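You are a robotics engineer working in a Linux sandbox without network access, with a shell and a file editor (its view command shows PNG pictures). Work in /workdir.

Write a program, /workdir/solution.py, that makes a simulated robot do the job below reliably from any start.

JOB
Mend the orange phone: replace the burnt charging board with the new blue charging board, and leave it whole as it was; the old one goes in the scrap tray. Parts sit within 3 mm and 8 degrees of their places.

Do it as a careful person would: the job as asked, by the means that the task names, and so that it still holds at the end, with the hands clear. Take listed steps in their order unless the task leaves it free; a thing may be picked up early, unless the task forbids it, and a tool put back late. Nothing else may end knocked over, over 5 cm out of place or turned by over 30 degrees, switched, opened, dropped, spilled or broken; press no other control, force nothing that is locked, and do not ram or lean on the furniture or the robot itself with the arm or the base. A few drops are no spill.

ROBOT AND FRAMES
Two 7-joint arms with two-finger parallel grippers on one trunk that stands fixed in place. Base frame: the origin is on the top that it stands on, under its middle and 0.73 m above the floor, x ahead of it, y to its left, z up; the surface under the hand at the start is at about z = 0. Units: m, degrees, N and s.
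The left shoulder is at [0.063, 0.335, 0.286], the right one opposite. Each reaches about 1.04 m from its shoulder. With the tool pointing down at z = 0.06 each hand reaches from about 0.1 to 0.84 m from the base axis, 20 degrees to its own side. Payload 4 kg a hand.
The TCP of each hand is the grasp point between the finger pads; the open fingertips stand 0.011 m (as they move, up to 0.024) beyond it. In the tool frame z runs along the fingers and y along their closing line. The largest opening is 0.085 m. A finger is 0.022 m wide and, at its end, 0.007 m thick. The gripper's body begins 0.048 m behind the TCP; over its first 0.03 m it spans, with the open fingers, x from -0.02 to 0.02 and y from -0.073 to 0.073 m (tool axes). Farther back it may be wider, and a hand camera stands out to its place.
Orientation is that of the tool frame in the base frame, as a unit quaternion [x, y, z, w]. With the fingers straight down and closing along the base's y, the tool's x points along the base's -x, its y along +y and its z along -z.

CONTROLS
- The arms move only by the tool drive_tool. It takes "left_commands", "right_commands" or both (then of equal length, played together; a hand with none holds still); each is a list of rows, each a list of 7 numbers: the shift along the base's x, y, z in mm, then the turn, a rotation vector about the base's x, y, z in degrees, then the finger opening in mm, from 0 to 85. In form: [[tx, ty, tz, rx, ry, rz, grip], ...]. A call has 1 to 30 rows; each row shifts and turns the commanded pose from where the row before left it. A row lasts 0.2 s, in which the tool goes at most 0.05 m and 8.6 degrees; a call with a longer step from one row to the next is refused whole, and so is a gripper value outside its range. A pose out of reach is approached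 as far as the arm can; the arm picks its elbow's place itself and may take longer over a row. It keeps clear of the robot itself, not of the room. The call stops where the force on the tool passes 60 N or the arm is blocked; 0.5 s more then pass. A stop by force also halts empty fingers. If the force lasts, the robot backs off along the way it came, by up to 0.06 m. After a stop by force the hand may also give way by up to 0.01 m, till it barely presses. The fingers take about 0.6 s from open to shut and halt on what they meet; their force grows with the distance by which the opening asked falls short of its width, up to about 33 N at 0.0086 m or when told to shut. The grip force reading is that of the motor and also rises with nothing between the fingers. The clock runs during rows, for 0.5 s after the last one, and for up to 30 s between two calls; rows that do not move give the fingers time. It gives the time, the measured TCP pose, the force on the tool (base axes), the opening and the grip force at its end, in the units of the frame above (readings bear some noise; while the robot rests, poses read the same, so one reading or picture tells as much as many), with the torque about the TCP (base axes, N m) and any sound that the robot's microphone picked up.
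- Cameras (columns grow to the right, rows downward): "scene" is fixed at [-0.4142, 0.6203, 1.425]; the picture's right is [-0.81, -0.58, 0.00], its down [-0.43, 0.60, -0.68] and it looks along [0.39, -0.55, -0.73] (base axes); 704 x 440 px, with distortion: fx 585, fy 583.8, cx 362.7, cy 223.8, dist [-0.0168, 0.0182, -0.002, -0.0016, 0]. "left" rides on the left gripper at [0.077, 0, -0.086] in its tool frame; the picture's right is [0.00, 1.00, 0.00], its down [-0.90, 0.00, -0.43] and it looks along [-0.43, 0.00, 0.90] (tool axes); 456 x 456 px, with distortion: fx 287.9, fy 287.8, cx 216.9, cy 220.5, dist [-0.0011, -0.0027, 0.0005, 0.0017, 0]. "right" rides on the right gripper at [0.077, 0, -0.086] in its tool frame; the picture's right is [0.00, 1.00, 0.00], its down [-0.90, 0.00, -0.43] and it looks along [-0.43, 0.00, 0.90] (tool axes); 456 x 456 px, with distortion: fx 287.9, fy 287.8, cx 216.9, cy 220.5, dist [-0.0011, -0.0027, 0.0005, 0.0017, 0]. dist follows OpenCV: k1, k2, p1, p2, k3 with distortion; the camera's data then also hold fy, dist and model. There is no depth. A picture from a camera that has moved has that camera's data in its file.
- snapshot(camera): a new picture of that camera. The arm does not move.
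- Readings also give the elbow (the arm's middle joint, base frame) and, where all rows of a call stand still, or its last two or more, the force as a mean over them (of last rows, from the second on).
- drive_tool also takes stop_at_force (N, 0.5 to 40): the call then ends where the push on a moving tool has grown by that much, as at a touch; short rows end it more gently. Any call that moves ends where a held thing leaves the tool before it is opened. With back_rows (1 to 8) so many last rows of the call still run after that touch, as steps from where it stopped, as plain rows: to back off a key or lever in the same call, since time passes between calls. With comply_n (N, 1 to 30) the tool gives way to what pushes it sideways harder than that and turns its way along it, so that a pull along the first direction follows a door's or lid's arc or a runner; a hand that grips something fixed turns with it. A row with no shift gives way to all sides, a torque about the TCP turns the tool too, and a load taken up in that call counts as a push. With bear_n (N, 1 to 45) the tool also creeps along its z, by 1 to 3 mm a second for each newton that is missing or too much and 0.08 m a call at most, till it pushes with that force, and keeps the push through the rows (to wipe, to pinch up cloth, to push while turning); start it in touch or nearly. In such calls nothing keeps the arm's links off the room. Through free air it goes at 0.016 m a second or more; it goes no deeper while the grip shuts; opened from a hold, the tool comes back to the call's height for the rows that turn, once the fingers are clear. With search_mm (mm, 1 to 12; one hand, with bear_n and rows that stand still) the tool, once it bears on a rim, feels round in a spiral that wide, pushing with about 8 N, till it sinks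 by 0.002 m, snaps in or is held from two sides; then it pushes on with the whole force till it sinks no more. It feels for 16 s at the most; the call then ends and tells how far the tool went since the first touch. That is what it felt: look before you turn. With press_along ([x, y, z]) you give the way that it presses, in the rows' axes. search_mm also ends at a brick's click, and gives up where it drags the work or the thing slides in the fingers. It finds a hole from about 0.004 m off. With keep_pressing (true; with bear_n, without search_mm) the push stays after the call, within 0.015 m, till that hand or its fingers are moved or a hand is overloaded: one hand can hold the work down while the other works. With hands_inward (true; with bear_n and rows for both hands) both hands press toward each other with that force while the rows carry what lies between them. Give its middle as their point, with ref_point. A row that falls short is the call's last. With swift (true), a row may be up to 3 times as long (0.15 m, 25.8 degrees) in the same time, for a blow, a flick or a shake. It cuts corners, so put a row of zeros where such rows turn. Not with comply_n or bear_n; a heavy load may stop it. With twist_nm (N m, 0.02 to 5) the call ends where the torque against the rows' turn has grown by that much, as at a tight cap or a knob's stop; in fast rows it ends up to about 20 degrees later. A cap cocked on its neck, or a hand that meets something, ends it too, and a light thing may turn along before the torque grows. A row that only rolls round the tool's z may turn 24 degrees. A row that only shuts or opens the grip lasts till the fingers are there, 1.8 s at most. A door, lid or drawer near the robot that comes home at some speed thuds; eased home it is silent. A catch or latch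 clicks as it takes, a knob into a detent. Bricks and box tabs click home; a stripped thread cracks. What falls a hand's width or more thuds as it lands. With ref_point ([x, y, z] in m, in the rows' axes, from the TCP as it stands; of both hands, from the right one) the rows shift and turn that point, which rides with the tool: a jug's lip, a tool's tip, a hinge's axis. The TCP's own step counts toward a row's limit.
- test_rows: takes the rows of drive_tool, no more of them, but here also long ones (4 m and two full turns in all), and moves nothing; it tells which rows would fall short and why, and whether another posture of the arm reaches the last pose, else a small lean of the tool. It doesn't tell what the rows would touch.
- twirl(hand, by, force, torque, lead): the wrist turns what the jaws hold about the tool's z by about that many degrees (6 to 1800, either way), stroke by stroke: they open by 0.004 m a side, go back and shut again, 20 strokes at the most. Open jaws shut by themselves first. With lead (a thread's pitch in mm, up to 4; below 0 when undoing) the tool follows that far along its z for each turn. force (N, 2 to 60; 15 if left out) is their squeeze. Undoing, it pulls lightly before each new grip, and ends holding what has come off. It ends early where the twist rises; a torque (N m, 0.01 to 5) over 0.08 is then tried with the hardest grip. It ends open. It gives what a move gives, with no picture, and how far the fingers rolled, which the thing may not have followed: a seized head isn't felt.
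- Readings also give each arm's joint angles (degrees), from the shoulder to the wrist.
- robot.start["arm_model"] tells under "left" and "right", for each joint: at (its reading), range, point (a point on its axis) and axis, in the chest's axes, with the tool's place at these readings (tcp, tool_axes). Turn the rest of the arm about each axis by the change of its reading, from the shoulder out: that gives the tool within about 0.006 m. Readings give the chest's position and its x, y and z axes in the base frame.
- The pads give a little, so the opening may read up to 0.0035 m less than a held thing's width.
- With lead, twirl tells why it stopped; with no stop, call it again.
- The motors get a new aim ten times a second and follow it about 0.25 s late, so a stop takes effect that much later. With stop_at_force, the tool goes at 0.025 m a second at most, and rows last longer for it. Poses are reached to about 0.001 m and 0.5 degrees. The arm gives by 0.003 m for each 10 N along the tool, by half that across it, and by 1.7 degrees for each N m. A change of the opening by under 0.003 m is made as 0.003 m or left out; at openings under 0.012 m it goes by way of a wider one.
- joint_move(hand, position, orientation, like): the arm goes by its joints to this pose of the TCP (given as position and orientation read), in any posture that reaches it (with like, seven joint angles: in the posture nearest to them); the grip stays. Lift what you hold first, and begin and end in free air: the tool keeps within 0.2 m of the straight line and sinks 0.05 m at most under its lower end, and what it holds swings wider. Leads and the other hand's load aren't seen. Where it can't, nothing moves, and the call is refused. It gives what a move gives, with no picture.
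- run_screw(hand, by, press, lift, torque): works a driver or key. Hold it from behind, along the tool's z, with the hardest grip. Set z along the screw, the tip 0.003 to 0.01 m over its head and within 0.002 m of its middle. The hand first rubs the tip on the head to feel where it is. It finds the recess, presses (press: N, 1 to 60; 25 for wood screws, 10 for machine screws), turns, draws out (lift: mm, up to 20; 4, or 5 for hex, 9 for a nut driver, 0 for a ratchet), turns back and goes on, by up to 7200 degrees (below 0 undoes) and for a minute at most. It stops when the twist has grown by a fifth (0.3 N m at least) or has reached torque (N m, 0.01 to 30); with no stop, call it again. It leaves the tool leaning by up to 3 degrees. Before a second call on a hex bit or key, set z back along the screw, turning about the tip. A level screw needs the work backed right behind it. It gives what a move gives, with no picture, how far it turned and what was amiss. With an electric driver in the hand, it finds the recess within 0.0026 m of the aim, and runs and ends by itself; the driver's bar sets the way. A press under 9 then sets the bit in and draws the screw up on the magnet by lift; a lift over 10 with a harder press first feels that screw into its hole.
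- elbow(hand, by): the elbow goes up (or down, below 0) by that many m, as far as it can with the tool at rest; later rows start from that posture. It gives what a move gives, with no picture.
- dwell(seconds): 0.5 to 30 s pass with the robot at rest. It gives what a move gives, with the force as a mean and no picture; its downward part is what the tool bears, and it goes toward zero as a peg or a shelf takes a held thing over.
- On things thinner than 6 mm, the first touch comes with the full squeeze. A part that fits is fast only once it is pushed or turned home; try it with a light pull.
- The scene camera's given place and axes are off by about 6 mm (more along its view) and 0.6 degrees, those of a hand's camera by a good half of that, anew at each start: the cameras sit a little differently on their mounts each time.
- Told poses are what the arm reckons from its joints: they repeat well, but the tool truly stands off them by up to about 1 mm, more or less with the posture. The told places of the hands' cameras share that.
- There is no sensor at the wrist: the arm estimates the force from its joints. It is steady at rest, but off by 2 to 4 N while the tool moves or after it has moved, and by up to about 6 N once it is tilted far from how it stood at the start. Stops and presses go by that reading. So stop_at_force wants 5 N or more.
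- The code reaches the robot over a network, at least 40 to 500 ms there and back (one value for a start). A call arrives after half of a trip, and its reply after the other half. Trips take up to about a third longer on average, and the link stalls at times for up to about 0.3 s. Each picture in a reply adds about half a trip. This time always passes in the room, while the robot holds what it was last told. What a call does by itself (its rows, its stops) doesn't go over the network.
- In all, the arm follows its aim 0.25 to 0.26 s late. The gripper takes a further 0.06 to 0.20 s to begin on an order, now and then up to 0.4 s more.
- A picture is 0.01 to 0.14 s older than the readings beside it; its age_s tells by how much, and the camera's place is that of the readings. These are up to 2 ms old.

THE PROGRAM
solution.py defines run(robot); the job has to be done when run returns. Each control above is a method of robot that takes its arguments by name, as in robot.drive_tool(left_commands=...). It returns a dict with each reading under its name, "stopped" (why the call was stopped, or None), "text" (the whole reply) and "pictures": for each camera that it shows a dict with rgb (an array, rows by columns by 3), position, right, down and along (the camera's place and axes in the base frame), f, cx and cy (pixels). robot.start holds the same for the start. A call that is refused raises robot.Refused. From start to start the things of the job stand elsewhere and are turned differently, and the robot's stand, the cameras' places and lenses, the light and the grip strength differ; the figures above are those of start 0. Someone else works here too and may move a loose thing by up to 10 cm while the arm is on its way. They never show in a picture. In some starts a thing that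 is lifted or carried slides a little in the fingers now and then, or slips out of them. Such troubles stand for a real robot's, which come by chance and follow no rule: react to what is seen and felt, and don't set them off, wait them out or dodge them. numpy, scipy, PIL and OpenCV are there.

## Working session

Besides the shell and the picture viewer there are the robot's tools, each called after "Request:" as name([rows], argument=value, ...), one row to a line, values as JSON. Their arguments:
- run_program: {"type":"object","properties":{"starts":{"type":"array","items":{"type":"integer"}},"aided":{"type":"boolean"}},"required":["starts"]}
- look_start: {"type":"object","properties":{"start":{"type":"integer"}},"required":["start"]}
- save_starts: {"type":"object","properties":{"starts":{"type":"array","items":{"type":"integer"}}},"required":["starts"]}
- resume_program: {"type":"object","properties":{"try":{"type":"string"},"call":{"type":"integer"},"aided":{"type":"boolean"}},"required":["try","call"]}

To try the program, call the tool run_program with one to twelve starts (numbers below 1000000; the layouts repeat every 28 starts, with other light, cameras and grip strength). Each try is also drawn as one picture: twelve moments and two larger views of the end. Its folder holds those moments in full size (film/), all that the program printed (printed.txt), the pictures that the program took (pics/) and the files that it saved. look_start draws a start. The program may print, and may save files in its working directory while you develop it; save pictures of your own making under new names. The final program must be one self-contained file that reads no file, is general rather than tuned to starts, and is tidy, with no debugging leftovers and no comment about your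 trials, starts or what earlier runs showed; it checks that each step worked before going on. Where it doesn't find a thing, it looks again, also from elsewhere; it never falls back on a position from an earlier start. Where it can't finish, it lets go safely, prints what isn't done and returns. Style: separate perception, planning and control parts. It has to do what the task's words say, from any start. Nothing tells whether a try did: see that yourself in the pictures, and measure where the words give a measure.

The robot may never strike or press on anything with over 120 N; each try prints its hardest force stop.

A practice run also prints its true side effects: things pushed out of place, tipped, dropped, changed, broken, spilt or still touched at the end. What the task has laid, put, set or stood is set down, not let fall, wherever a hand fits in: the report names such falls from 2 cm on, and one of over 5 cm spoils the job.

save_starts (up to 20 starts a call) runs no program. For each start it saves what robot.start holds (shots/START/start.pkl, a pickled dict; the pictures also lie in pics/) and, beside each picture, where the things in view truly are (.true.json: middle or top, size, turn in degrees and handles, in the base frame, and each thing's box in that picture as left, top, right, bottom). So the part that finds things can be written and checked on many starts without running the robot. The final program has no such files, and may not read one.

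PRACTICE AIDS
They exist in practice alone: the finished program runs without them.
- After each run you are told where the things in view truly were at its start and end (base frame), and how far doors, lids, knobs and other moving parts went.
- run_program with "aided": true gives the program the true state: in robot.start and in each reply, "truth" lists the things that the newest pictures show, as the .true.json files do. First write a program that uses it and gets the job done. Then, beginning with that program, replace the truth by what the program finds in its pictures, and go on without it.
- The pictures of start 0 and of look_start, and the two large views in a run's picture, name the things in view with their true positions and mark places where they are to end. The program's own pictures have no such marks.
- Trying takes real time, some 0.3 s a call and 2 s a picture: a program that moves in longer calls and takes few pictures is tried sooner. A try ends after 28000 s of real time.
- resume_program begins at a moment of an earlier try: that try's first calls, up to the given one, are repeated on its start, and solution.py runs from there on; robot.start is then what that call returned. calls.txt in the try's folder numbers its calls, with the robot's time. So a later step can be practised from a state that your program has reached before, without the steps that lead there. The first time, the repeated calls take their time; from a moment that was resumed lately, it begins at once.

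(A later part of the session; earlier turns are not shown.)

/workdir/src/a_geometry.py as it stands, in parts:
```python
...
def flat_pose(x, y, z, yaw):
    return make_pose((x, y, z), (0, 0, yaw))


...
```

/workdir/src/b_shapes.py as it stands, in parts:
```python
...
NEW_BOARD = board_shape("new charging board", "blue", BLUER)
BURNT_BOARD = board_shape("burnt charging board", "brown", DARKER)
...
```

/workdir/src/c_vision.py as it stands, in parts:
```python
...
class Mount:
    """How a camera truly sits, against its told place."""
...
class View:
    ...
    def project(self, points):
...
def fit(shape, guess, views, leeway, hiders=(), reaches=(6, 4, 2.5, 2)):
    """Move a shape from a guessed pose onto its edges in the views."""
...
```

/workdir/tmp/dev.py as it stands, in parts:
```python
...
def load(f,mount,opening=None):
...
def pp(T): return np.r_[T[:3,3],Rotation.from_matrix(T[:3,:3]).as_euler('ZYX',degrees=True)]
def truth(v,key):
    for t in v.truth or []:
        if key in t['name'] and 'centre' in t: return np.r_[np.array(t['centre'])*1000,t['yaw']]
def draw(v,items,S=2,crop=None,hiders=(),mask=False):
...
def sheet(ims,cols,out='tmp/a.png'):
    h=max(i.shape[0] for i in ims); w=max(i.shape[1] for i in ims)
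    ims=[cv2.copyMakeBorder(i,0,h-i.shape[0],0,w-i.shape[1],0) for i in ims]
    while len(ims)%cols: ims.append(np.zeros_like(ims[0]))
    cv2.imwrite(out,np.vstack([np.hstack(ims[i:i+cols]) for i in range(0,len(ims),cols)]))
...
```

Request:
run_program(starts=[3,12,0,7], aided=true)

```text
start 3: the program ran to its end; ended at 435 s after 227 calls; force stops 0; side effects: none; picture: runs/014_start3/film.png
truly, at the start (base frame, m): new blue charging board middle [0.28, -0.169, 0.018], turned -72.0 degrees; orange back cover middle [0.195, -0.275, 0.034], turned -90.0 degrees; scrap top [0.105, -0.167, 0.004], turned -36.0 degrees; leaflet middle [0.457, -0.162, 0.133], turned -85.0 degrees; green round cell middle [0.242, -0.496, 0.037], turned -90.0 degrees; green round cell middle [0.242, -0.54, 0.037], turned -90.0 degrees; green round cell middle [0.242, -0.584, 0.037], turned -90.0 degrees; green round cell middle [0.198, -0.496, 0.037], turned -90.0 degrees; green round cell middle [0.198, -0.54, 0.037], turned -90.0 degrees; leaflet middle [0.464, -0.73, 0.133], turned -90.0 degrees; green round cell middle [0.198, -0.584, 0.037], turned -90.0 degrees; brass nozzle middle [0.42, 0.13, 0.019], turned -90.0 degrees; wooden cell block middle [0.22, -0.54, 0.008], turned -90.0 degrees; perforated heat guard middle [0.42, 0.215, 0.016], turned -90.0 degrees; knurled ring nut middle [0.33, 0.145, 0.014], turned -90.0 degrees; steel barrel middle [0.24, 0.085, 0.037], turned -90.0 degrees
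truly, at the end (base frame, m): new blue charging board middle [0.306, -0.349, 0.004], turned -89.0 degrees; thick battery pack middle [0.216, -0.179, 0.005], turned -90.0 degrees; speaker module middle [0.196, -0.029, 0.006], turned 180.0 degrees; orange back cover middle [0.207, -0.093, 0.008], turned -90.0 degrees; burnt charging board middle [0.106, -0.167, 0.008], turned -90.0 degrees; scrap top [0.105, -0.167, 0.004], turned -37.0 degrees; green round cell middle [0.242, -0.496, 0.037], turned -90.0 degrees; green round cell middle [0.198, -0.496, 0.037], turned -90.0 degrees; white rest block middle [0.28, -0.169, 0.007], turned -72.0 degrees; leaflet middle [0.457, -0.162, 0.133], turned -85.0 degrees; green round cell middle [0.242, -0.54, 0.037], turned -90.0 degrees; green round cell middle [0.198, -0.54, 0.037], turned -90.0 degrees; wooden cell block middle [0.22, -0.54, 0.008], turned -90.0 degrees; green round cell middle [0.242, -0.584, 0.037], turned -90.0 degrees; green round cell middle [0.198, -0.584, 0.037], turned -90.0 degrees; scrap tray middle [0.105, -0.167, 0.009], turned -37.0 degrees
Trying again: the hand did not get where it was sent.
Trying again: the new charging board does not sit in its place.
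Trying again: the new charging board does not sit in its place.
Trying again: the new charging board sits askew in the fingers.
Trying again: the new charging board does not sit in its place.
Stopped: the new charging board sits askew in the fingers. Not done: put in the new charging board; put in the speaker module; put in the battery; put in the back cover.

start 12: the program ran to its end; ended at 314 s after 154 calls; force stops 0; side effects: none; picture: runs/014_start12/film.png
truly, at the start (base frame, m): new blue charging board middle [0.207, -0.168, 0.018], turned -109.0 degrees; orange back cover middle [0.195, -0.275, 0.034], turned -90.0 degrees; scrap top [0.32, -0.196, 0.004], turned -63.0 degrees; leaflet middle [0.538, -0.155, 0.133], turned -89.0 degrees; steel barrel middle [0.24, 0.085, 0.037], turned -90.0 degrees; scrap tray middle [0.32, -0.196, 0.009], turned -63.0 degrees; green round cell middle [0.242, -0.496, 0.037], turned -90.0 degrees; green round cell middle [0.242, -0.54, 0.037], turned -90.0 degrees; brass nozzle middle [0.42, 0.13, 0.019], turned -90.0 degrees; knurled ring nut middle [0.33, 0.145, 0.014], turned -90.0 degrees; green round cell middle [0.242, -0.584, 0.037], turned -90.0 degrees; green round cell middle [0.198, -0.496, 0.037], turned -90.0 degrees; white rest block middle [0.207, -0.168, 0.007], turned -109.0 degrees; leaflet middle [0.464, -0.73, 0.133], turned -90.0 degrees; mica sleeve middle [0.24, 0.155, 0.025], turned -90.0 degrees; wooden cell block middle [0.22, -0.54, 0.008], turned -90.0 degrees
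truly, at the end (base frame, m): new blue charging board middle [0.207, -0.168, 0.018], turned -109.0 degrees; thick battery pack middle [0.135, -0.177, 0.005], turned -90.0 degrees; speaker module middle [0.28, -0.095, 0.006], turned -90.0 degrees; orange back cover middle [0.169, -0.092, 0.008], turned -90.0 degrees; burnt charging board middle [0.319, -0.194, 0.008], turned -90.0 degrees; scrap top [0.32, -0.196, 0.004], turned -63.0 degrees; leaflet middle [0.574, -0.152, 0.133], turned -88.0 degrees; scrap tray middle [0.32, -0.196, 0.009], turned -63.0 degrees; white rest block middle [0.207, -0.168, 0.007], turned -109.0 degrees; green round cell middle [0.242, -0.496, 0.037], turned -90.0 degrees; green round cell middle [0.242, -0.584, 0.037], turned -90.0 degrees; green round cell middle [0.198, -0.496, 0.037], turned -90.0 degrees; green round cell middle [0.242, -0.54, 0.037], turned -90.0 degrees; green round cell middle [0.198, -0.584, 0.037], turned -90.0 degrees; leaflet middle [0.464, -0.73, 0.133], turned -90.0 degrees; green round cell middle [0.198, -0.54, 0.037], turned -90.0 degrees
Trying again: the burnt charging board is not in the tray.
Trying again: a finger met something beside the burnt charging board.
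Trying again: a finger met something beside the burnt charging board.
Trying again: a finger met something beside the burnt charging board.
Trying again: a finger met something beside the burnt charging board.
Stopped: a finger met something beside the burnt charging board. Not done: put the burnt charging board in the tray; put in the new charging board; put in the speaker module; put in the battery; put in the back cover.

start 0: the program ran to its end; ended at 431 s after 239 calls; force stops 0; side effects: none; picture: runs/014_start0/film.png
truly, at the start (base frame, m): new blue charging board middle [0.195, -0.141, 0.018], turned -105.0 degrees; orange back cover middle [0.195, -0.275, 0.034], turned -90.0 degrees; scrap top [0.091, -0.177, 0.004], turned -93.0 degrees; leaflet middle [0.499, -0.122, 0.133], turned -83.0 degrees; green round cell middle [0.242, -0.54, 0.037], turned -90.0 degrees; green round cell middle [0.242, -0.496, 0.037], turned -90.0 degrees; brass nozzle middle [0.42, 0.13, 0.019], turned -90.0 degrees; green round cell middle [0.242, -0.584, 0.037], turned -90.0 degrees; green round cell middle [0.198, -0.54, 0.037], turned -90.0 degrees; green round cell middle [0.198, -0.496, 0.037], turned -90.0 degrees; green round cell middle [0.198, -0.584, 0.037], turned -90.0 degrees; leaflet middle [0.464, -0.73, 0.133], turned -90.0 degrees; wooden cell block middle [0.22, -0.54, 0.008], turned -90.0 degrees; perforated heat guard middle [0.42, 0.215, 0.016], turned -90.0 degrees; knurled ring nut middle [0.33, 0.145, 0.014], turned -90.0 degrees; steel barrel middle [0.24, 0.085, 0.037], turned -90.0 degrees
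truly, at the end (base frame, m): new blue charging board middle [0.306, -0.346, 0.004], turned -89.0 degrees; thick battery pack middle [0.261, -0.176, 0.005], turned -90.0 degrees; speaker module middle [0.141, -0.08, 0.006], turned -90.0 degrees; orange back cover middle [0.243, -0.062, 0.008], turned -90.0 degrees; burnt charging board middle [0.083, -0.167, 0.008], turned -90.0 degrees; scrap top [0.091, -0.177, 0.004], turned -93.0 degrees; green round cell middle [0.242, -0.496, 0.037], turned -90.0 degrees; green round cell middle [0.198, -0.496, 0.037], turned -90.0 degrees; green round cell middle [0.242, -0.54, 0.037], turned -90.0 degrees; green round cell middle [0.198, -0.54, 0.037], turned -90.0 degrees; wooden cell block middle [0.22, -0.54, 0.008], turned -90.0 degrees; white rest block middle [0.193, -0.14, 0.007], turned -104.0 degrees; leaflet middle [0.499, -0.122, 0.133], turned -83.0 degrees; green round cell middle [0.242, -0.584, 0.037], turned -90.0 degrees; green round cell middle [0.198, -0.584, 0.037], turned -90.0 degrees; scrap tray middle [0.091, -0.177, 0.009], turned -93.0 degrees
Trying again: the new charging board is not where it was seen.
Trying again: the new charging board sits askew in the fingers.
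Trying again: the new charging board does not sit in its place.
Trying again: the new charging board sits askew in the fingers.
Trying again: the new charging board is not where it was seen.
Stopped: the new charging board sits askew in the fingers. Not done: put in the new charging board; put in the speaker module; put in the battery; put in the back cover.

start 7: the program ran to its end; ended at 387 s after 142 calls; force stops 0; side effects: none; picture: runs/014_start7/film.png
truly, at the start (base frame, m): new blue charging board middle [0.197, -0.181, 0.018], turned -84.0 degrees; orange back cover middle [0.195, -0.275, 0.034], turned -90.0 degrees; scrap top [0.184, -0.085, 0.004], turned -8.0 degrees; leaflet middle [0.433, -0.173, 0.133], turned -93.0 degrees; steel barrel middle [0.24, 0.085, 0.037], turned -90.0 degrees; green round cell middle [0.242, -0.496, 0.037], turned -90.0 degrees; green round cell middle [0.242, -0.54, 0.037], turned -90.0 degrees; brass nozzle middle [0.42, 0.13, 0.019], turned -90.0 degrees; leaflet middle [0.464, -0.73, 0.133], turned -90.0 degrees; knurled ring nut middle [0.33, 0.145, 0.014], turned -90.0 degrees; green round cell middle [0.198, -0.496, 0.037], turned -90.0 degrees; mica sleeve middle [0.24, 0.155, 0.025], turned -90.0 degrees; scrap tray middle [0.184, -0.085, 0.009], turned -8.0 degrees; wooden cell block middle [0.22, -0.54, 0.008], turned -90.0 degrees; perforated heat guard middle [0.42, 0.215, 0.016], turned -90.0 degrees; white rest block middle [0.197, -0.181, 0.007], turned -84.0 degrees
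truly, at the end (base frame, m): new blue charging board middle [0.197, -0.181, 0.018], turned -84.0 degrees; thick battery pack middle [0.128, -0.177, 0.005], turned -90.0 degrees; orange back cover middle [0.273, -0.155, 0.008], turned 0.0 degrees; burnt charging board middle [0.185, -0.08, 0.008], turned -90.0 degrees; scrap top [0.184, -0.085, 0.004], turned -8.0 degrees; green round cell middle [0.198, -0.496, 0.037], turned -90.0 degrees; green round cell middle [0.242, -0.496, 0.037], turned -90.0 degrees; white rest block middle [0.197, -0.181, 0.007], turned -84.0 degrees; green round cell middle [0.198, -0.54, 0.037], turned -90.0 degrees; green round cell middle [0.242, -0.54, 0.037], turned -90.0 degrees; yellow cell spacer middle [0.065, -0.48, 0.011], turned -90.0 degrees; wooden cell block middle [0.22, -0.54, 0.008], turned -90.0 degrees; green round cell middle [0.198, -0.584, 0.037], turned -90.0 degrees; green round cell middle [0.242, -0.584, 0.037], turned -90.0 degrees; scrap tray middle [0.184, -0.085, 0.009], turned -8.0 degrees; leaflet middle [0.433, -0.173, 0.133], turned -93.0 degrees
Trying again: the burnt charging board is not where it was seen.
Trying again: the hand did not get where it was sent.
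Trying again: the burnt charging board is not where it was seen.
Trying again: the hand did not get where it was sent.
Trying again: the hand did not get where it was sent.
Stopped: the scrap tray is nowhere to be seen. Not done: put the burnt charging board in the tray; put in the new charging board; put in the speaker module; put in the battery; put in the back cover.
```

```bash
cd /workdir && awk '/STEP scrap/{f=1} f' runs/014_start3/log.txt | cut -c1-250 | sed 's/charging //' | head -110
```

```text
STEP scrap burnt board
    84 t173 scrap/find/survey/move p[ 194.9 -151.4  249.9] h0.0 F[1.  0.2 0. ] o85.2  
  VIEW 25 call 85 scrap/find/survey
     merit 0.96 1.00 search_view
  >> search_view ('scrap tray', ([ 106.44, -169.05,   -0.02,  -36.21,   -0.  ,   -0.17]))
    86 t180 scrap/fetch/reach/move p[ 145.3 -267.9   76.3] h90.1 F[0.8 0.7 1.4] o21.6  
    87 t181 scrap/fetch/pick/descend/reach/move p[ 145.3 -268.5   67.8] h90.0 F[0.8 0.3 1.3] o21.6  
    88 t183 scrap/fetch/pick/descend/reach/move p[ 145.5 -268.9   63.2] h90.0 F[-0.4 -0.2  1.5] o21.6  
    89 t185 scrap/fetch/pick/lower/move p[ 145.  -268.3   54.6] h90.0 F[ 1.3 -0.2  0.8] o21.6  
    90 t186 scrap/fetch/pick/set_fingers p[ 145.4 -269.3   54.7] h90.0 F[-0.2 -0.6  0.5] o13.9  
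    91 t189 scrap/fetch/pick/lift/move p[ 145.4 -268.7   72.6] h90.0 F[ 1.  -0.3 -0.7] o13.9  
    92 t192 scrap/carry/move p[ 104.3 -162.2   73.2] h90.0 F[ 0.3 -1.4  1.2] o13.9  
  VIEW 26 call 93 scrap
     merit 0.39 0.69 search_view
  >> search_view ('scrap tray', None)
    94 t194 scrap/find/survey/rise/reach/move p[ 104.6 -161.6   75.6] h90.0 F[ 0.7 -0.3  0.5] o13.9  
    95 t197 scrap/find/survey/move p[ 195.5 -150.7  250. ] h-0.2 F[ 0.6 -1.2  0.6] o13.9  
  VIEW 27 call 96 scrap/find/survey
     merit 0.50 0.69 search_view
  >> search_view ('scrap tray', None)
    97 t202 scrap/find/survey/move p[155.7 -80.8 249.5] h-0.2 F[ 1.5 -1.7  0.8] o13.9  
  VIEW 28 call 98 scrap/find/survey
     merit 0.97 0.62 search_view
  >> search_view ('scrap tray', ([ 106.38, -167.93,   -0.27,  -36.27,   -0.01,   -0.05]))
    99 t208 scrap/set_down/carry/move p[ 104.5 -160.8   73.4] h89.8 F[0.  0.3 1.8] o13.9  
    100 t214 scrap/set_down/lower/move p[ 103.7 -160.7   32.7] h90.1 F[ 0.9 -0.3  2.3] o13.9 stopped in row 30 F 
    101 t216 scrap/set_down/release/set_fingers p[ 103.7 -160.7   32.7] h90.1 F[ 1.1 -0.2  1.6] o20.7  
    102 t219 scrap/set_down/release/rise/reach/move p[ 104.2 -160.9   75.8] h90.1 F[ 0.7 -0.5 -0.3] o20.7  
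    103 t220 scrap/locate/inspect/reach/move p[ 103.8 -125.3  100.8] h90.0 F[ 0.9 -1.   0.9] o36.0  
  VIEW 29 call 104 scrap/locate/inspect
    105 t222 scrap/locate/inspect/reach/move p[ 104.2 -160.    75.8] h90.0 F[0.  0.6 1.4] o36.0  
  VIEW 30 call 106 scrap/locate/inspect
     merit 0.76 0.94 inspect
  >> inspect ('burnt board', ([ 106.41, -167.12,    2.91,    0.4 ,    0.  ,    0.  ]), 'seat', ([-40.57, 109.21, -22.76,   0.2 ,  -0.03,   0.03]))
    107 t226 scrap/find/survey/move p[ 195.4 -151.5  250. ] h-0.1 F[ 0.5  0.1 -0.7] o85.2  
  VIEW 31 call 108 scrap/find/survey
     merit 0.97 1.00 search_view
  >> search_view ('scrap tray', ([ 106.67, -168.84,   -0.09,  143.8 ,    0.  ,    0.11]))
STEP put_in new board
    109 t233 put_in/locate/inspect/reach/move p[ 275.  -129.1  101.9] h107.8 F[-0.5  1.2  1.1] o36.0  
  VIEW 32 call 110 put_in/locate/inspect
    111 t235 put_in/locate/inspect/reach/move p[ 275.5 -165.6   76.5] h108.3 F[0.6 0.1 0.8] o36.0  
  VIEW 33 call 112 put_in/locate/inspect
     merit 0.88 0.94 inspect
  >> inspect ('new board', ([ 280.66, -170.96,   11.84,   18.32,    0.  ,    0.  ]), 'seat', ([133.66, 104.75, -13.74,  18.12,  -0.04,   0.01]))
    113 t237 put_in/pick/descend/reach/move p[ 275.8 -164.9   55. ] h108.3 F[ 0.7 -0.7  1.6] o21.3  
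    114 t239 put_in/pick/descend/reach/move p[ 275.8 -164.6   49. ] h108.3 F[ 0.1 -0.3  1.9] o21.3  
    115 t241 put_in/pick/lower/move p[ 275.6 -164.5   40.4] h108.3 F[0.6 0.2 1.2] o21.3  
    116 t242 put_in/pick/set_fingers p[ 275.7 -164.4   40.7] h108.3 F[ 0.9 -0.9  1.7] o13.9  
    117 t246 put_in/pick/lift/move p[ 275.8 -164.2   72.3] h108.3 F[0.5 0.  0.4] o13.9  
    118 t249 put_in/insert/carry/move p[ 145.5 -267.4   73.4] h90.2 F[1.2 0.  0.4] o13.9  
  VIEW 34 call 119 put_in/insert/measure_hold
  >> measure_hold ('new board', ([-0.04,  0.42,  1.27, -0.13, -0.2 , -2.84]))
    120 t251 put_in/insert/descend/reach/move p[ 145.5 -268.8   69.5] h90.2 F[ 0.2 -0.2  1. ] o13.9  
    121 t252 put_in/insert/descend/reach/move p[ 145.5 -269.2   66.6] h90.7 F[ 1.3 -0.2  1.6] o13.9  
    122 t254 put_in/insert/descend/reach/move p[ 145.5 -269.2   66.6] h90.7 F[ 1.6 -0.2  1.6] o13.9  
    123 t255 put_in/insert/descend/reach/move p[ 145.5 -269.2   66.6] h90.7 F[ 1.5 -0.2  1.5] o13.9  ["left hand out of reach, approached as far as the arm can: row 1 (row 1: the arm would meet the robot's body; short by 0.004 m and 0.0 degrees)"]
  !! FAIL put_in the hand did not get where it was sent
    124 t256 put_aside/lift/move p[ 145.6 -269.4   71.6] h90.7 F[-0.4 -0.1  0.3] o13.9  
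  >> free_spot ('new board', ([ 306.57, -348.01,   -0.33,    0.21,    0.  ,    0.  ]))
    125 t260 put_aside/set_down/carry/move p[ 303.4 -342.7   71.2] h90.2 F[-0.1 -0.9  1.5] o13.9  
    126 t266 put_aside/set_down/lower/move p[ 303.8 -343.1   26.7] h90.2 F[1.4 0.3 3. ] o13.9  
    127 t268 put_aside/set_down/lower/move p[ 303.4 -343.2   26.6] h90.2 F[1.1 0.8 1.5] o13.9 stopped in row 5 F 
    128 t270 put_aside/set_down/release/set_fingers p[ 303.4 -343.2   26.5] h90.0 F[1.4 0.6 0.5] o20.7  
    129 t272 put_aside/set_down/release/rise/reach/move p[ 303.4 -343.1   76. ] h90.0 F[ 0.2 -0.5  0.6] o20.7  
    130 t274 put_in/locate/inspect/reach/move p[ 303.8 -305.8  101.3] h90.1 F[ 0.2 -0.2  1.3] o36.0  
  VIEW 35 call 131 put_in/locate/inspect
    132 t276 put_in/locate/inspect/reach/move p[ 303.5 -340.7   75.7] h90.6 F[-0.2  0.4  1.4] o36.0  
  VIEW 36 call 133 put_in/locate/inspect
     merit 0.91 0.86 inspect
  >> inspect ('new board', ([ 306.05, -349.19,   -0.33,    0.68,    0.  ,    0.  ]), 'seat', ([158.41, -73.57, -25.98,   0.47,  -0.03,   0.02]))
    134 t279 put_in/pick/descend/reach/move p[ 304.  -341.2   42. ] h90.6 F[ 0.5 -0.1  1.9] o20.7  
    135 t280 put_in/pick/descend/reach/move p[ 303.3 -342.    35.9] h90.6 F[ 0.3 -0.5  1.5] o20.7  
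    136 t282 put_in/pick/lower/move p[ 303.5 -342.3   28.1] h90.6 F[0.1 0.4 1.3] o20.7  
    137 t284 put_in/pick/set_fingers p[ 303.5 -342.2   28.5] h90.6 F[1.5 0.9 1.9] o13.9  
    138 t288 put_in/pick/lift/move p[ 303.7 -342.2   71.2] h90.6 F[ 0.5 -0.2 -1.2] o13.9  
    139 t291 put_in/insert/carry/move p[ 144.9 -268.8   71.5] h90.1 F[ 1.  -0.1  0.3] o13.9  
  VIEW 37 call 140 put_in/insert/measure_hold
  >> measure_hold ('new board', ([-0.07,  0.82, -0.74, -0.04, -0.08, -0.98]))
    141 t293 put_in/insert/descend/reach/move p[ 145.4 -269.8   70.1] h90.1 F[-0.1 -0.4  0.6] o13.9  
    142 t294 put_in/insert/descend/reach/move p[ 145.1 -269.    66.9] h90.7 F[ 0.8 -0.6  1.5] o13.9  
    143 t296 put_in/insert/descend/reach/move p[ 144.8 -269.7   63. ] h90.1 F[0.2 1.1 1.3] o13.9  
    144 t298 put_in/insert/lower/move p[ 144.8 -270.2   54.7] h90.2 F[0.4 0.1 1.8] o13.9 stopped in row 9 F 
    145 t300 put_in/insert/release/set_fingers p[ 144.8 -270.2   54.6] h90.2 F[ 0.5 -0.1  1.2] o20.7  
    146 t302 put_in/insert/release/rise/reach/move p[ 145.1 -269.7   75.8] h90.2 F[ 1.9  0.5 -0.2] o20.7  
    147 t303 put_in/locate/inspect/reach/move p[ 144.5 -233.9  100.7] h90.1 F[ 0.2 -0.8 -0.2] o36.0  
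  VIEW 38 call 148 put_in/locate/inspect
    149 t305 put_in/locate/inspect/reach/move p[ 144.8 -266.    75.5] h90.1 F[0.4 0.8 0.8] o36.0  
  VIEW 39 call 150 put_in/locate/inspect
     merit 0.61 0.82 inspect
  >> inspect ('new board', ([ 147.35, -275.23,   29.29,   -0.2 ,   -1.33,   -8.58]), 'seat', ([-0.03,  0.95,  3.6 , -0.4 , -1.36, -8.56]))
  !! FAIL put_in the new board does not sit in its place
    151 t307 put_in/locate/inspect/reach/move p[ 144.7 -232.2  100.5] h90.1 F[ 0.8 -1.  -0.1] o36.0  
  VIEW 40 call 152 put_in/locate/inspect
     merit 0.81 0.87 search_view
  >> search_view ('new board', ([ 147.4 , -272.49,   29.51,    0.22,   -2.05,   -1.16]))
    153 t309 put_in/locate/inspect/reach/move p[ 145.3 -265.    75.4] h90.2 F[0.7 0.6 1.2] o36.0  
  VIEW 41 call 154 put_in/locate/inspect
     merit 0.66 0.75 inspect
  >> inspect ('new board', ([ 147.35, -275.08,   29.37,    0.09,   -1.56,   -8.38]), 'seat', ([-0.03,  1.1 ,  3.67, -0.12, -1.59, -8.35]))
    155 t311 put_in/pick/descend/reach/move p[ 144.5 -263.6   69.4] h89.9 F[0.7 0.5 1.2] o20.7  
    156 t312 put_in/pick/descend/reach/move p[ 143.9 -263.5   65.1] h89.5 F[ 0.9 -0.9  1.5] o20.7  
    157 t314 put_in/pick/lower/move p[ 143.6 -263.4   56.2] h89.5 F[-0.2  0.   1.4] o20.7  
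    158 t316 put_in/pick/set_fingers p[ 144.1 -263.2   56.4] h89.5 F[ 0.3 -0.6  2. ] o13.9  
    159 t318 put_in/pick/lift/move p[ 144.5 -263.1   74.9] h89.5 F[0.8 0.1 0.2] o13.9  
    160 t320 put_in/insert/carry/move p[ 145.6 -267.9   72.4] h90.0 F[0.3 0.3 0.9] o13.9  
  VIEW 42 call 161 put_in/insert/measure_hold
  >> measure_hold ('new board', ([-0.03,  0.45, -2.76,  0.11,  0.09,  7.91]))
    162 t322 put_in/insert/descend/reach/move p[ 145.  -264.    70.7] h90.4 F[ 0.4 -0.1  0.6] o13.9  
    163 t323 put_in/insert/descend/reach/move p[ 145.4 -264.9   67.5] h90.1 F[ 0.6 -0.3  1.1] o13.9  
```

```bash
cd /workdir && cat > tmp/t9.py <<'E'
exec(open('tmp/dev.py').read())
ims=[]
for f in ['014_start3/v032','014_start3/v033','014_start3/v034','014_start3/v036','014_start3/v038','014_start3/v039']:
    m=Mount(); v=load(f'runs/{f}.pkl',m); m.error=v.d['mount']
    t=truth(v,'new blue'); print(f,t,pp(v.tool))
    P=flat_pose(t[0],t[1],t[2]-4.3,t[3]+90)
    if v.d['held']: P=v.tool@v.d['hold']
    s=fit(NEW_BOARD,P,[v],(3,3,.5,.3,.3,2)); print(pp(P),pp(s.pose),s.score,s.seen)
    u=v.project(P[:3,3]); ims.append(draw(v,[(NEW_BOARD,s.pose)],S=4,crop=(*u,67)))
sheet(ims,3)
E
python tmp/t9.py
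```

```text
014_start3/v032 [ 280. -169.   18.  -72.] [ 275.   -129.1   101.9   107.82    3.34 -179.89]
[ 280.  -169.    13.7   18.     0.     0. ] [ 280.34 -169.99   13.46   18.18    0.     -0.05] 0.9281855729750933 0.8611111111111112
014_start3/v033 [ 280. -169.   18.  -72.] [ 275.5  -165.6    76.5   108.32    3.53  179.99]
[ 280.  -169.    13.7   18.     0.     0. ] [ 280.36 -170.12   13.27   18.38   -0.01   -0.  ] 0.8501087203073467 0.9351851851851852
014_start3/v034 [ 148. -273.   52.  -90.] [ 145.5  -267.4    73.4    90.16    3.32  179.92]
[ 147.96 -275.07   44.52    0.16   -0.08    0.18] [ 147.79 -274.35   44.72   -0.2    -0.08    0.17] 0.5304546597736832 0.39814814814814814
014_start3/v036 [ 305. -348.    4.  -90.] [ 303.5  -340.7    75.7    90.64    3.24  179.69]
[ 305.  -348.    -0.3    0.     0.     0. ] [ 305.81 -348.34   -0.37    0.37   -0.1    -0.06] 0.8704814943926551 0.9351851851851852
014_start3/v038 [ 147. -275.   30.  -90.] [ 144.5  -233.9   100.7    90.07    3.41  179.68]
[ 147.  -275.    25.7    0.     0.     0. ] [ 147.51 -276.43   26.01    0.3    -0.07   -0.03] 0.7605764660220499 0.9351851851851852
014_start3/v039 [ 147. -275.   30.  -90.] [ 144.8  -266.     75.5    90.07    3.41  179.68]
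[ 147.  -275.    25.7    0.     0.     0. ] [ 147.54 -276.26   25.95    0.24   -0.1    -0.01] 0.7622136421518628 0.9351851851851852
```

View /workdir/tmp/a.png

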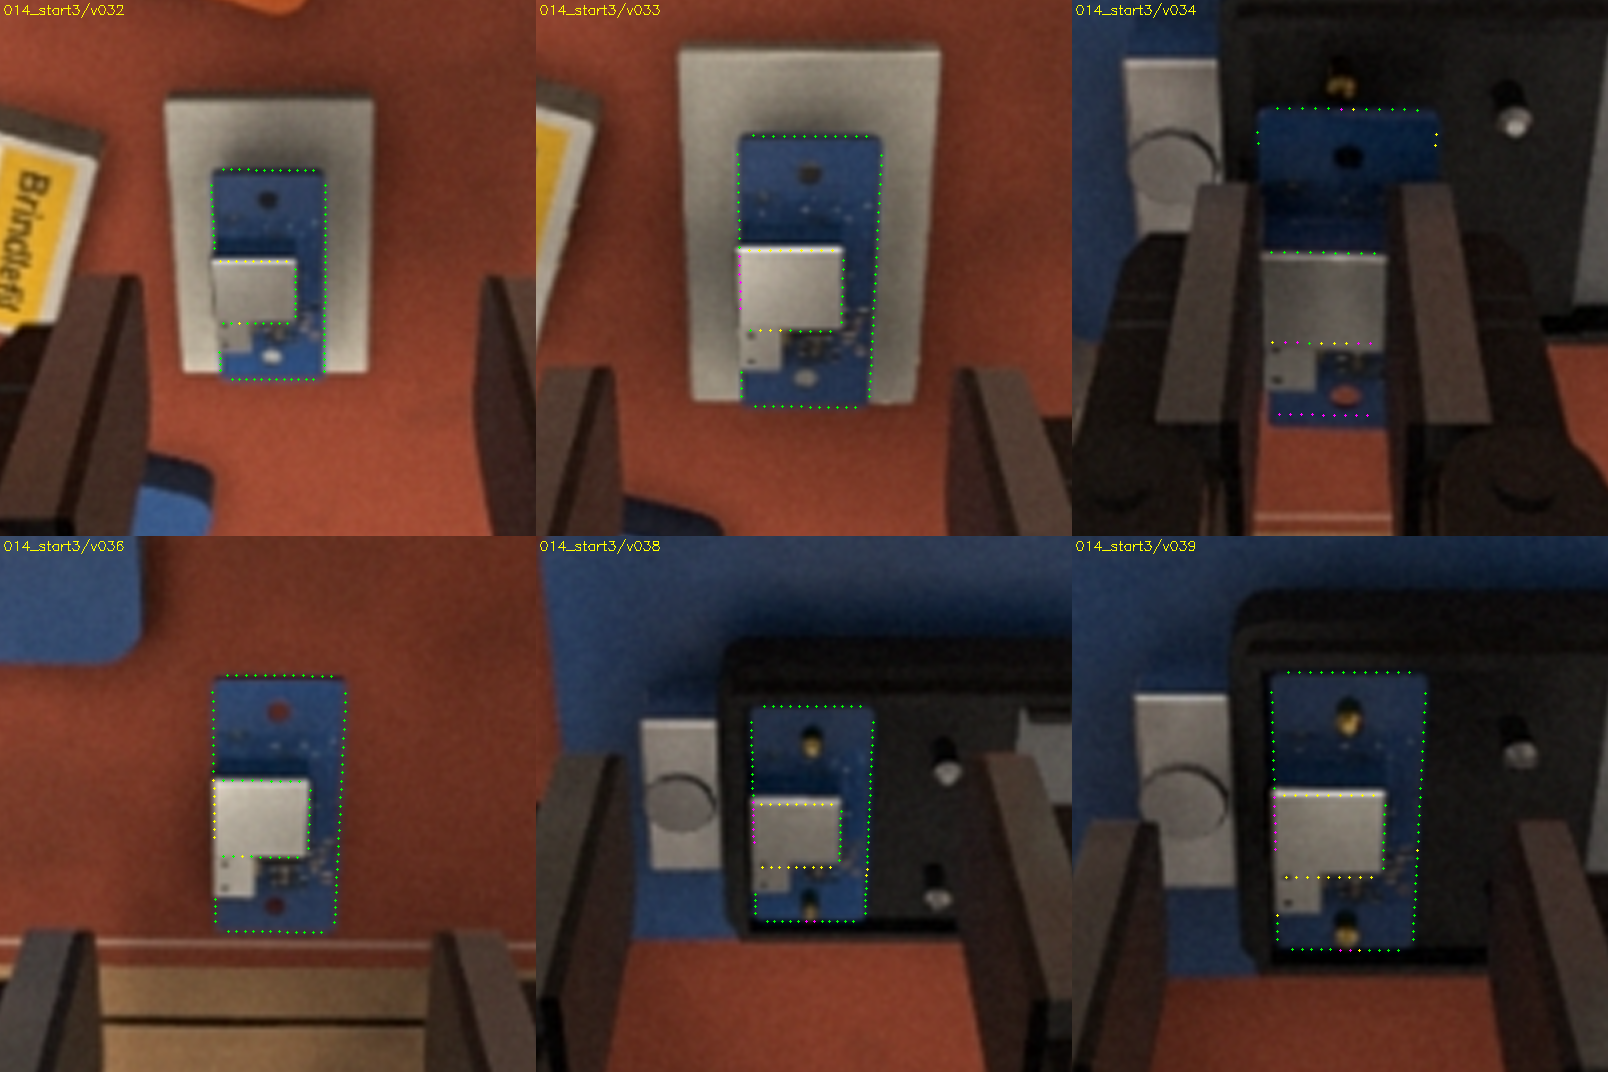

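```bash
cd /workdir && for s in 0 12; do echo == $s; awk '/STEP scrap/{f=1} f' runs/014_start$s/log.txt | cut -c1-200 | sed 's/charging //' | grep -v -E "descend|survey/|inspect/reach|release" | head -48; done
```

```text
== 0
STEP scrap burnt board
  VIEW 25 call 85 scrap/find/survey
     merit 0.83 1.00 search_view
  >> search_view ('scrap tray', ([  92.14, -176.65,   -0.37,  -92.73,    0.01,   -0.05]))
    86 t163 scrap/fetch/reach/move p[ 144.7 -268.2   76.1] h89.7 F[-0.3 -0.1  0.5] o20.8  
    89 t168 scrap/fetch/pick/lower/move p[ 144.7 -267.8   53.5] h89.7 F[ 0.7 -0.8  1.9] o20.3  
    90 t169 scrap/fetch/pick/set_fingers p[ 144.4 -268.    54.8] h89.7 F[-0.7 -0.6  0.8] o14.1  
    91 t172 scrap/fetch/pick/lift/move p[ 145.  -268.    72.3] h89.7 F[ 0.4 -0.8 -2.8] o14.1  
    92 t174 scrap/carry/move p[  90.3 -169.9   73.4] h89.6 F[ 0.2 -0.4 -0.3] o14.1  
  VIEW 26 call 93 scrap
     merit 0.56 0.72 search_view
  >> search_view ('scrap tray', ([  81.3 , -166.14,   -0.44,  176.93,   -0.07,   -0.08]))
    94 t176 scrap/carry/move p[  79.9 -159.6   73.2] h89.6 F[ 1.  -0.9  0.3] o14.1  
  VIEW 27 call 95 scrap
     merit 0.40 0.69 search_view
  >> search_view ('scrap tray', None)
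  VIEW 28 call 98 scrap/find/survey
     merit 0.19 0.63 search_view
  >> search_view ('scrap tray', None)
  VIEW 29 call 100 scrap/find/survey
     merit 0.85 0.53 search_view
  >> search_view ('scrap tray', ([  92.56, -175.77,   -0.27,   87.08,    0.12,    0.01]))
    101 t191 scrap/carry/move p[  90.8 -169.1   74. ] h89.6 F[ 0.6 -0.8  0.3] o14.1  
  VIEW 30 call 102 scrap
     merit 0.55 0.71 search_view
  >> search_view ('scrap tray', ([  81.09, -166.29,   -0.43,  177.1 ,   -0.08,   -0.09]))
    103 t193 scrap/set_down/carry/move p[  80.2 -160.    73.6] h89.5 F[ 0.7 -0.7 -1.5] o14.1  
    104 t199 scrap/set_down/lower/move p[  80.3 -159.9   33.1] h89.5 F[-0.4 -1.   1.1] o14.1 stopped in row 29 F 
  VIEW 31 call 108 scrap/locate/inspect
  VIEW 32 call 110 scrap/locate/inspect
     merit 0.75 0.94 inspect
  >> inspect ('burnt board', ([  82.54, -168.96,   -0.43,   -0.33,    0.  ,    0.  ]), 'seat', ([-64.66, 105.69, -26.  ,  -0.12,  -0.03,   0.03]))
  VIEW 33 call 112 scrap/find/survey
     merit 0.82 1.00 search_view
  >> search_view ('scrap tray', ([  92.37, -176.76,   -0.43,   86.73,   -0.01,    0.09]))
STEP put_in new board
  VIEW 34 call 114 put_in/locate/inspect
  VIEW 35 call 116 put_in/locate/inspect
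     merit 0.85 0.94 inspect
  >> inspect ('new board', ([ 195.07, -142.62,   10.68,  -14.7 ,    0.  ,    0.  ]), 'seat', ([ 47.77, 132.44, -14.83, -14.49,  -0.02,   0.03]))
    119 t222 put_in/pick/lower/move p[ 194.4 -135.    39.4] h75.4 F[ 1.4 -0.1  0.3] o20.8  
    120 t224 put_in/pick/set_fingers p[ 194.5 -135.    39.8] h75.4 F[1.4 0.1 0.5] o16.0  
    121 t227 put_in/pick/lift/move p[ 194.5 -134.7   71.8] h75.4 F[ 1.6  0.5 -1.5] o16.0  
    122 t230 put_in/insert/carry/move p[ 144.6 -266.6   72.5] h89.8 F[ 0.4 -0.3 -2.2] o16.0  
  VIEW 36 call 123 put_in/insert/measure_hold
  >> measure_hold ('new board', ([ 0.  ,  0.05, -0.45, -0.  ,  0.  ,  0.  ]))
    127 t236 put_in/insert/lower/move p[ 146.  -268.2   54.9] h89.4 F[ 0.2 -3.   0.6] o16.0 stopped in row 9 F 
  VIEW 37 call 131 put_in/locate/inspect
== 12
STEP scrap burnt board
  VIEW 25 call 85 scrap/find/survey
     merit 0.98 1.00 search_view
  >> search_view ('scrap tray', ([ 321.36, -195.48,   -0.2 ,  -62.62,    0.04,   -0.06]))
    86 t167 scrap/fetch/reach/move p[ 145.3 -266.9   75.6] h90.3 F[ 2.  -1.1 -0.5] o20.8  
    89 t171 scrap/fetch/pick/lower/move p[ 144.9 -267.3   54.3] h90.2 F[ 2.1  0.7 -1.6] o20.8  
    90 t173 scrap/fetch/pick/set_fingers p[ 144.6 -267.6   55. ] h90.2 F[1.2 0.9 2. ] o14.0  
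    91 t175 scrap/fetch/pick/lift/move p[ 145.  -267.7   72.7] h90.2 F[ 2.9  0.6 -1.7] o14.0  
    92 t179 scrap/carry/move p[ 319.2 -188.2   72.6] h90.2 F[ 2.1  1.1 -2.2] o14.0  
  VIEW 26 call 93 scrap
     merit 0.86 0.67 search_view
  >> search_view ('scrap tray', ([ 318.63, -193.84,   -1.22,  117.15,    0.16,   -0.26]))
    94 t181 scrap/set_down/carry/move p[ 316.8 -186.5   72.3] h90.2 F[ 2.2  0.8 -0.3] o14.0  
    95 t187 scrap/set_down/lower/move p[ 316.4 -186.5   33. ] h90.2 F[ 1.7  1.2 -0.4] o14.0 stopped in row 30 F 
  VIEW 27 call 99 scrap/locate/inspect
     merit 0.60 0.95 search_view
  >> search_view ('burnt board', ([ 427.89, -133.4 ,    8.63,   -0.18,   -3.02,   -1.51]))
  VIEW 28 call 101 scrap/locate/inspect
     merit 0.71 0.86 inspect
  >> inspect ('burnt board', ([ 432.08, -135.43,    2.93,    0.6 ,   -3.98,   -1.07]), 'seat', ([285.11, 139.01, -22.79,   0.51,  -4.04,  -1.06]))
  VIEW 29 call 103 scrap/find/survey
     merit 0.98 1.00 search_view
  >> search_view ('scrap tray', ([ 320.76, -195.7 ,   -0.13,  -62.75,    0.06,   -0.03]))
  !! FAIL scrap the burnt board is not in the tray
  VIEW 30 call 105 scrap/find/survey
     merit 0.99 1.00 search_view
  >> search_view ('scrap tray', ([ 320.23, -195.79,   -0.17,  117.22,   -0.1 ,    0.02]))
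  VIEW 31 call 107 scrap/fetch/locate/inspect
     merit 0.66 0.94 search_view
  >> search_view ('burnt board', ([ 432.55, -138.58,   -1.77,    0.61,    0.9 ,   -1.31]))
  VIEW 32 call 109 scrap/fetch/locate/inspect
     merit 0.59 0.94 inspect
  >> inspect ('burnt board', ([ 432.57, -138.94,   -2.26,    0.63,    0.  ,    0.  ]), 'seat', ([285.6 , 135.5 , -27.98,   0.54,  -0.06,   0.01]))
    113 t223 scrap/fetch/pick/lower/move p[ 432.1 -130.9   30.3] h91.1 F[ 1.7 -1.  -1.3] o20.4 stopped in row 5 F 
  !! FAIL scrap a finger met something beside the burnt board
  VIEW 33 call 116 scrap/find/survey
     merit 0.99 1.00 search_view
  >> search_view ('scrap tray', ([ 320.21, -195.83,   -0.2 ,  -62.63,    0.05,   -0.07]))
  VIEW 34 call 118 scrap/fetch/locate/inspect
     merit 0.65 0.94 search_view
  >> search_view ('burnt board', ([ 440.99, -108.31,    1.45,   -0.38,   -2.52,   -3.8 ]))
  VIEW 35 call 120 scrap/fetch/locate/inspect
     merit 0.66 0.94 inspect
  >> inspect ('burnt board', ([ 440.33, -106.04,    5.75,    0.38,    0.  ,    0.  ]), 'seat', ([293.4 , 168.39, -19.96,   0.29,  -0.06,   0.01]))
    123 t245 scrap/fetch/pick/lower/move p[437.8 -98.9  39. ] h90.6 F[ 0.5 -1.3 -2.5] o20.4 stopped in row 6 F 
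  !! FAIL scrap a finger met something beside the burnt board
  VIEW 36 call 126 scrap/find/survey
     merit 0.99 1.00 search_view
```

```bash
cd /workdir && awk '/STEP take_out speaker/{f=1} f' runs/014_start7/log.txt | cut -c1-290 | sed 's/charging //' | grep -v -E "descend|release" | head -60
```

```text
STEP take_out speaker module
    63 t124 take_out/find_room/survey/move p[ 195.9 -150.6  250. ] h0.0 F[ 2.  -1.3 -1.3] o85.2  
  VIEW 19 call 64 take_out/find_room/survey
     merit 0.98 1.00 search_view
  >> search_view ('scrap tray', ([184.5 , -85.86,   0.03,  -7.86,   0.09,   0.09]))
     merit 0.97 0.86 search_view
  >> search_view ('new board', ([ 196.79, -181.66,   10.8 ,    5.8 ,   -0.54,   -1.53]))
  >> free_spot ('speaker module', ([282.2 , -31.87,  -0.53, -89.89,   0.  ,   0.  ]))
    65 t134 take_out/fetch/locate/inspect/reach/move p[ 167.  -239.6  100.5] h0.1 F[ 0.8  0.4 -3.5] o67.2  
  VIEW 20 call 66 take_out/fetch/locate/inspect
    67 t135 take_out/fetch/locate/inspect/reach/move p[ 168.  -274.3   75.5] h0.1 F[ 0.9  1.8 -1.5] o67.2  
  VIEW 21 call 68 take_out/fetch/locate/inspect
     merit 0.96 1.00 inspect
  >> inspect ('speaker module', ([ 165.04, -275.08,   25.63,    0.32,    0.  ,    0.  ]), 'seat', ([ 0.82, -0.14,  0.15,  0.21, -0.03, -0.04]))
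    71 t140 take_out/fetch/pick/lower/move p[ 166.7 -275.2   53.4] h0.1 F[ 2.3  1.3 -2.2] o52.0  
    72 t142 take_out/fetch/pick/set_fingers p[ 166.8 -275.1   54.4] h0.1 F[ 2.8  0.6 -2.7] o42.0  
    73 t144 take_out/fetch/pick/lift/move p[ 166.8 -275.1   71.8] h0.1 F[ 1.8 -0.5 -3.4] o42.0  ['heard: pop']
  VIEW 22 call 74 take_out/measure_hold
  >> measure_hold ('speaker module', ([-0.22, -0.12, -0.93, -0.03, -0.01, -0.08]))
    75 t149 take_out/set_down/carry/move p[283.6 -33.6  73.8] h-90.0 F[ 0.2 -2.  -2.2] o42.0  
    76 t156 take_out/set_down/lower/move p[283.2 -33.2  28.5] h-90.0 F[ 2.5  0.8 -1.5] o42.0  
    77 t157 take_out/set_down/lower/move p[283.4 -33.7  28.3] h-90.0 F[ 2.2  0.9 -1.3] o42.0 stopped in row 4 F 
    80 t162 take_out/locate/inspect/reach/move p[283.1   1.3 100. ] h-90.0 F[-0.1 -0.3 -1.5] o67.7  
  VIEW 23 call 81 take_out/locate/inspect
    82 t164 take_out/locate/inspect/reach/move p[283.8 -33.   75.1] h-90.0 F[ 1.1 -0.9  0.1] o67.7  
  VIEW 24 call 83 take_out/locate/inspect
     merit 0.97 1.00 inspect
  >> inspect ('speaker module', ([283.49, -31.15,  -0.83, -89.94,   3.28,  -0.03]), 'seat', ([119.74, 243.56, -26.42, -90.04,   3.24,   0.01]))
STEP scrap burnt board
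    84 t167 scrap/find/survey/move p[ 195.5 -151.1  249.4] h0.2 F[ 2.   0.4 -0.8] o85.2  
  VIEW 25 call 85 scrap/find/survey
     merit 0.98 1.00 search_view
  >> search_view ('scrap tray', ([184.37, -85.2 ,   0.06, 172.25,  -0.09,  -0.12]))
    86 t175 scrap/fetch/reach/move p[ 145.9 -267.3   75.1] h90.5 F[ 2.1  1.8 -0.1] o20.7  
    89 t179 scrap/fetch/pick/lower/move p[ 144.9 -267.1   53.9] h90.0 F[ 0.7  0.9 -0.6] o20.7  
    90 t181 scrap/fetch/pick/set_fingers p[ 144.1 -267.1   54.9] h90.0 F[-0.8  0.5  1.2] o13.9  
    91 t183 scrap/fetch/pick/lift/move p[ 145.1 -267.9   72.2] h90.0 F[ 1.9 -0.5 -0.7] o13.9  
    92 t187 scrap/carry/move p[182.7 -76.4  72.8] h90.3 F[ 2.1 -0.3 -1.7] o13.9  
  VIEW 26 call 93 scrap
     merit 0.72 0.68 search_view
  >> search_view ('scrap tray', ([184.89, -80.44,  -1.71,  -7.68,   0.11,  -0.04]))
    94 t189 scrap/set_down/carry/move p[183.2 -71.9  72.7] h90.3 F[ 1.3 -0.8 -0.4] o13.9  
    95 t195 scrap/set_down/lower/move p[183.3 -71.9  32.5] h90.2 F[1.1 0.7 0.8] o13.9 stopped in row 29 F 
    98 t201 scrap/locate/inspect/reach/move p[182.6 -36.6 100.3] h90.2 F[ 1.5 -0.6 -2.1] o36.0  
  VIEW 27 call 99 scrap/locate/inspect
     merit 0.54 0.95 search_view
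  >> search_view ('burnt board', None)
  >> inspect ('burnt board', None, 'seat', None)
    100 t208 scrap/locate/find/survey/move p[ 195.3 -150.7  250. ] h0.2 F[ 1.   1.5 -1.5] o85.2  
  VIEW 28 call 101 scrap/locate/find/survey
     merit 0.69 0.92 search_view
  >> search_view ('burnt board', ([ 213.82, -376.5 ,   29.05,  -89.73,   14.14,   -0.01]))
    102 t241 scrap/locate/inspect/reach/move p[ 221.3 -338.9  100.1] h0.2 F[ 1.6  0.5 -2.7] o35.5  
  VIEW 29 call 103 scrap/locate/inspect
     merit 0.52 0.84 search_view
  >> search_view ('burnt board', None)
  >> inspect ('burnt board', None, 'seat', None)
  !! FAIL scrap the burnt board is not where it was seen
    104 t246 scrap/find/survey/move p[ 195.3 -150.8  249.7] h0.3 F[ 1.6 -0.9  0.3] o85.2  
  VIEW 30 call 105 scrap/find/survey
```

```bash
cd /workdir && cat > tmp/t9.py <<'E'
exec(open('tmp/dev.py').read())
ims=[]
for f in ['014_start3/v030','014_start0/v032','014_start12/v027','014_start7/v027','014_start3/v026','014_start12/v026','014_start7/v028','014_start12/v029']:
    m=Mount(); v=load(f'runs/{f}.pkl',m); m.error=v.d['mount']
    t=truth(v,'burnt'); print(f,t,pp(v.tool))
    P=flat_pose(t[0],t[1],t[2]-4.3,t[3]+90)
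    if v.d['held']: P=v.tool@v.d['hold']
    s=fit(BURNT_BOARD,P,[v],(3,3,.5,.3,.3,2)); print(pp(P),pp(s.pose),s.score,s.seen)
    u=v.project(P[:3,3]); ims.append(draw(v,[],S=3,crop=(*u,67)))
sheet(ims,4)
E
python tmp/t9.py
```

```text
014_start3/v030 [ 106. -167.    8.  -90.] [ 104.2  -160.     75.8    90.      3.4   179.84]
[ 106.  -167.     3.7    0.     0.     0. ] [ 106.36 -166.82    3.4     0.38   -0.02    0.07] 0.7669624568895247 0.9351851851851852
014_start0/v032 [  83. -167.    8.  -90.] [  80.   -160.7    75.2    89.52    3.4  -179.85]
[  83.  -167.     3.7    0.     0.     0. ] [  82.42 -167.41    3.25   -0.38    0.02    0.08] 0.7832796457260781 0.9351851851851852
014_start12/v027 [ 319. -194.    8.  -90.] [ 316.4  -151.3   101.2    90.16    3.56 -179.99]
[ 319.  -194.     3.7    0.     0.     0. ] [ 318.67 -193.72    3.38    0.09   -0.02    0.04] 0.2370646576544373 0.9351851851851852
014_start7/v027 [185. -80.   8. -90.] [ 182.6   -36.6   100.3    90.16    3.32 -179.91]
[185.  -80.    3.7   0.    0.    0. ] [185.45 -78.81   3.66   0.13  -0.01   0.08] 0.14647865814916114 0.9351851851851852
014_start3/v026 [ 106. -168.   48.  -90.] [ 104.3  -162.2    73.2    90.      3.24 -180.  ]
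[ 106.7  -169.08   44.2     0.      0.      0.26] [ 106.72 -168.34   44.09    0.51    0.02    0.14] 0.5595988331600878 0.4166666666666667
014_start12/v026 [ 322. -196.   49.  -90.] [ 319.2  -188.2    72.6    90.16    3.56 -179.99]
[ 321.62 -195.61   43.66    0.16    0.01   -0.06] [ 321.31 -196.11   43.63   -1.64   -0.03   -0.2 ] 0.21735033723772895 0.3888888888888889
014_start7/v028 [185. -80.   8. -90.] [ 195.3  -150.7   250.      0.24  -15.06  179.97]
[185.  -80.    3.7   0.    0.    0. ] [185.89 -79.7    3.54   0.56  -0.    -0.05] 0.07100805840951248 0.8703703703703703
014_start12/v029 [ 319. -194.    8.  -90.] [ 195.3  -151.2   250.2    -0.13  -15.17 -179.87]
[ 319.  -194.     3.7    0.     0.     0. ] [ 320.1  -194.07    3.58    0.05   -0.02   -0.01] 0.17340540807697233 0.9444444444444444
```

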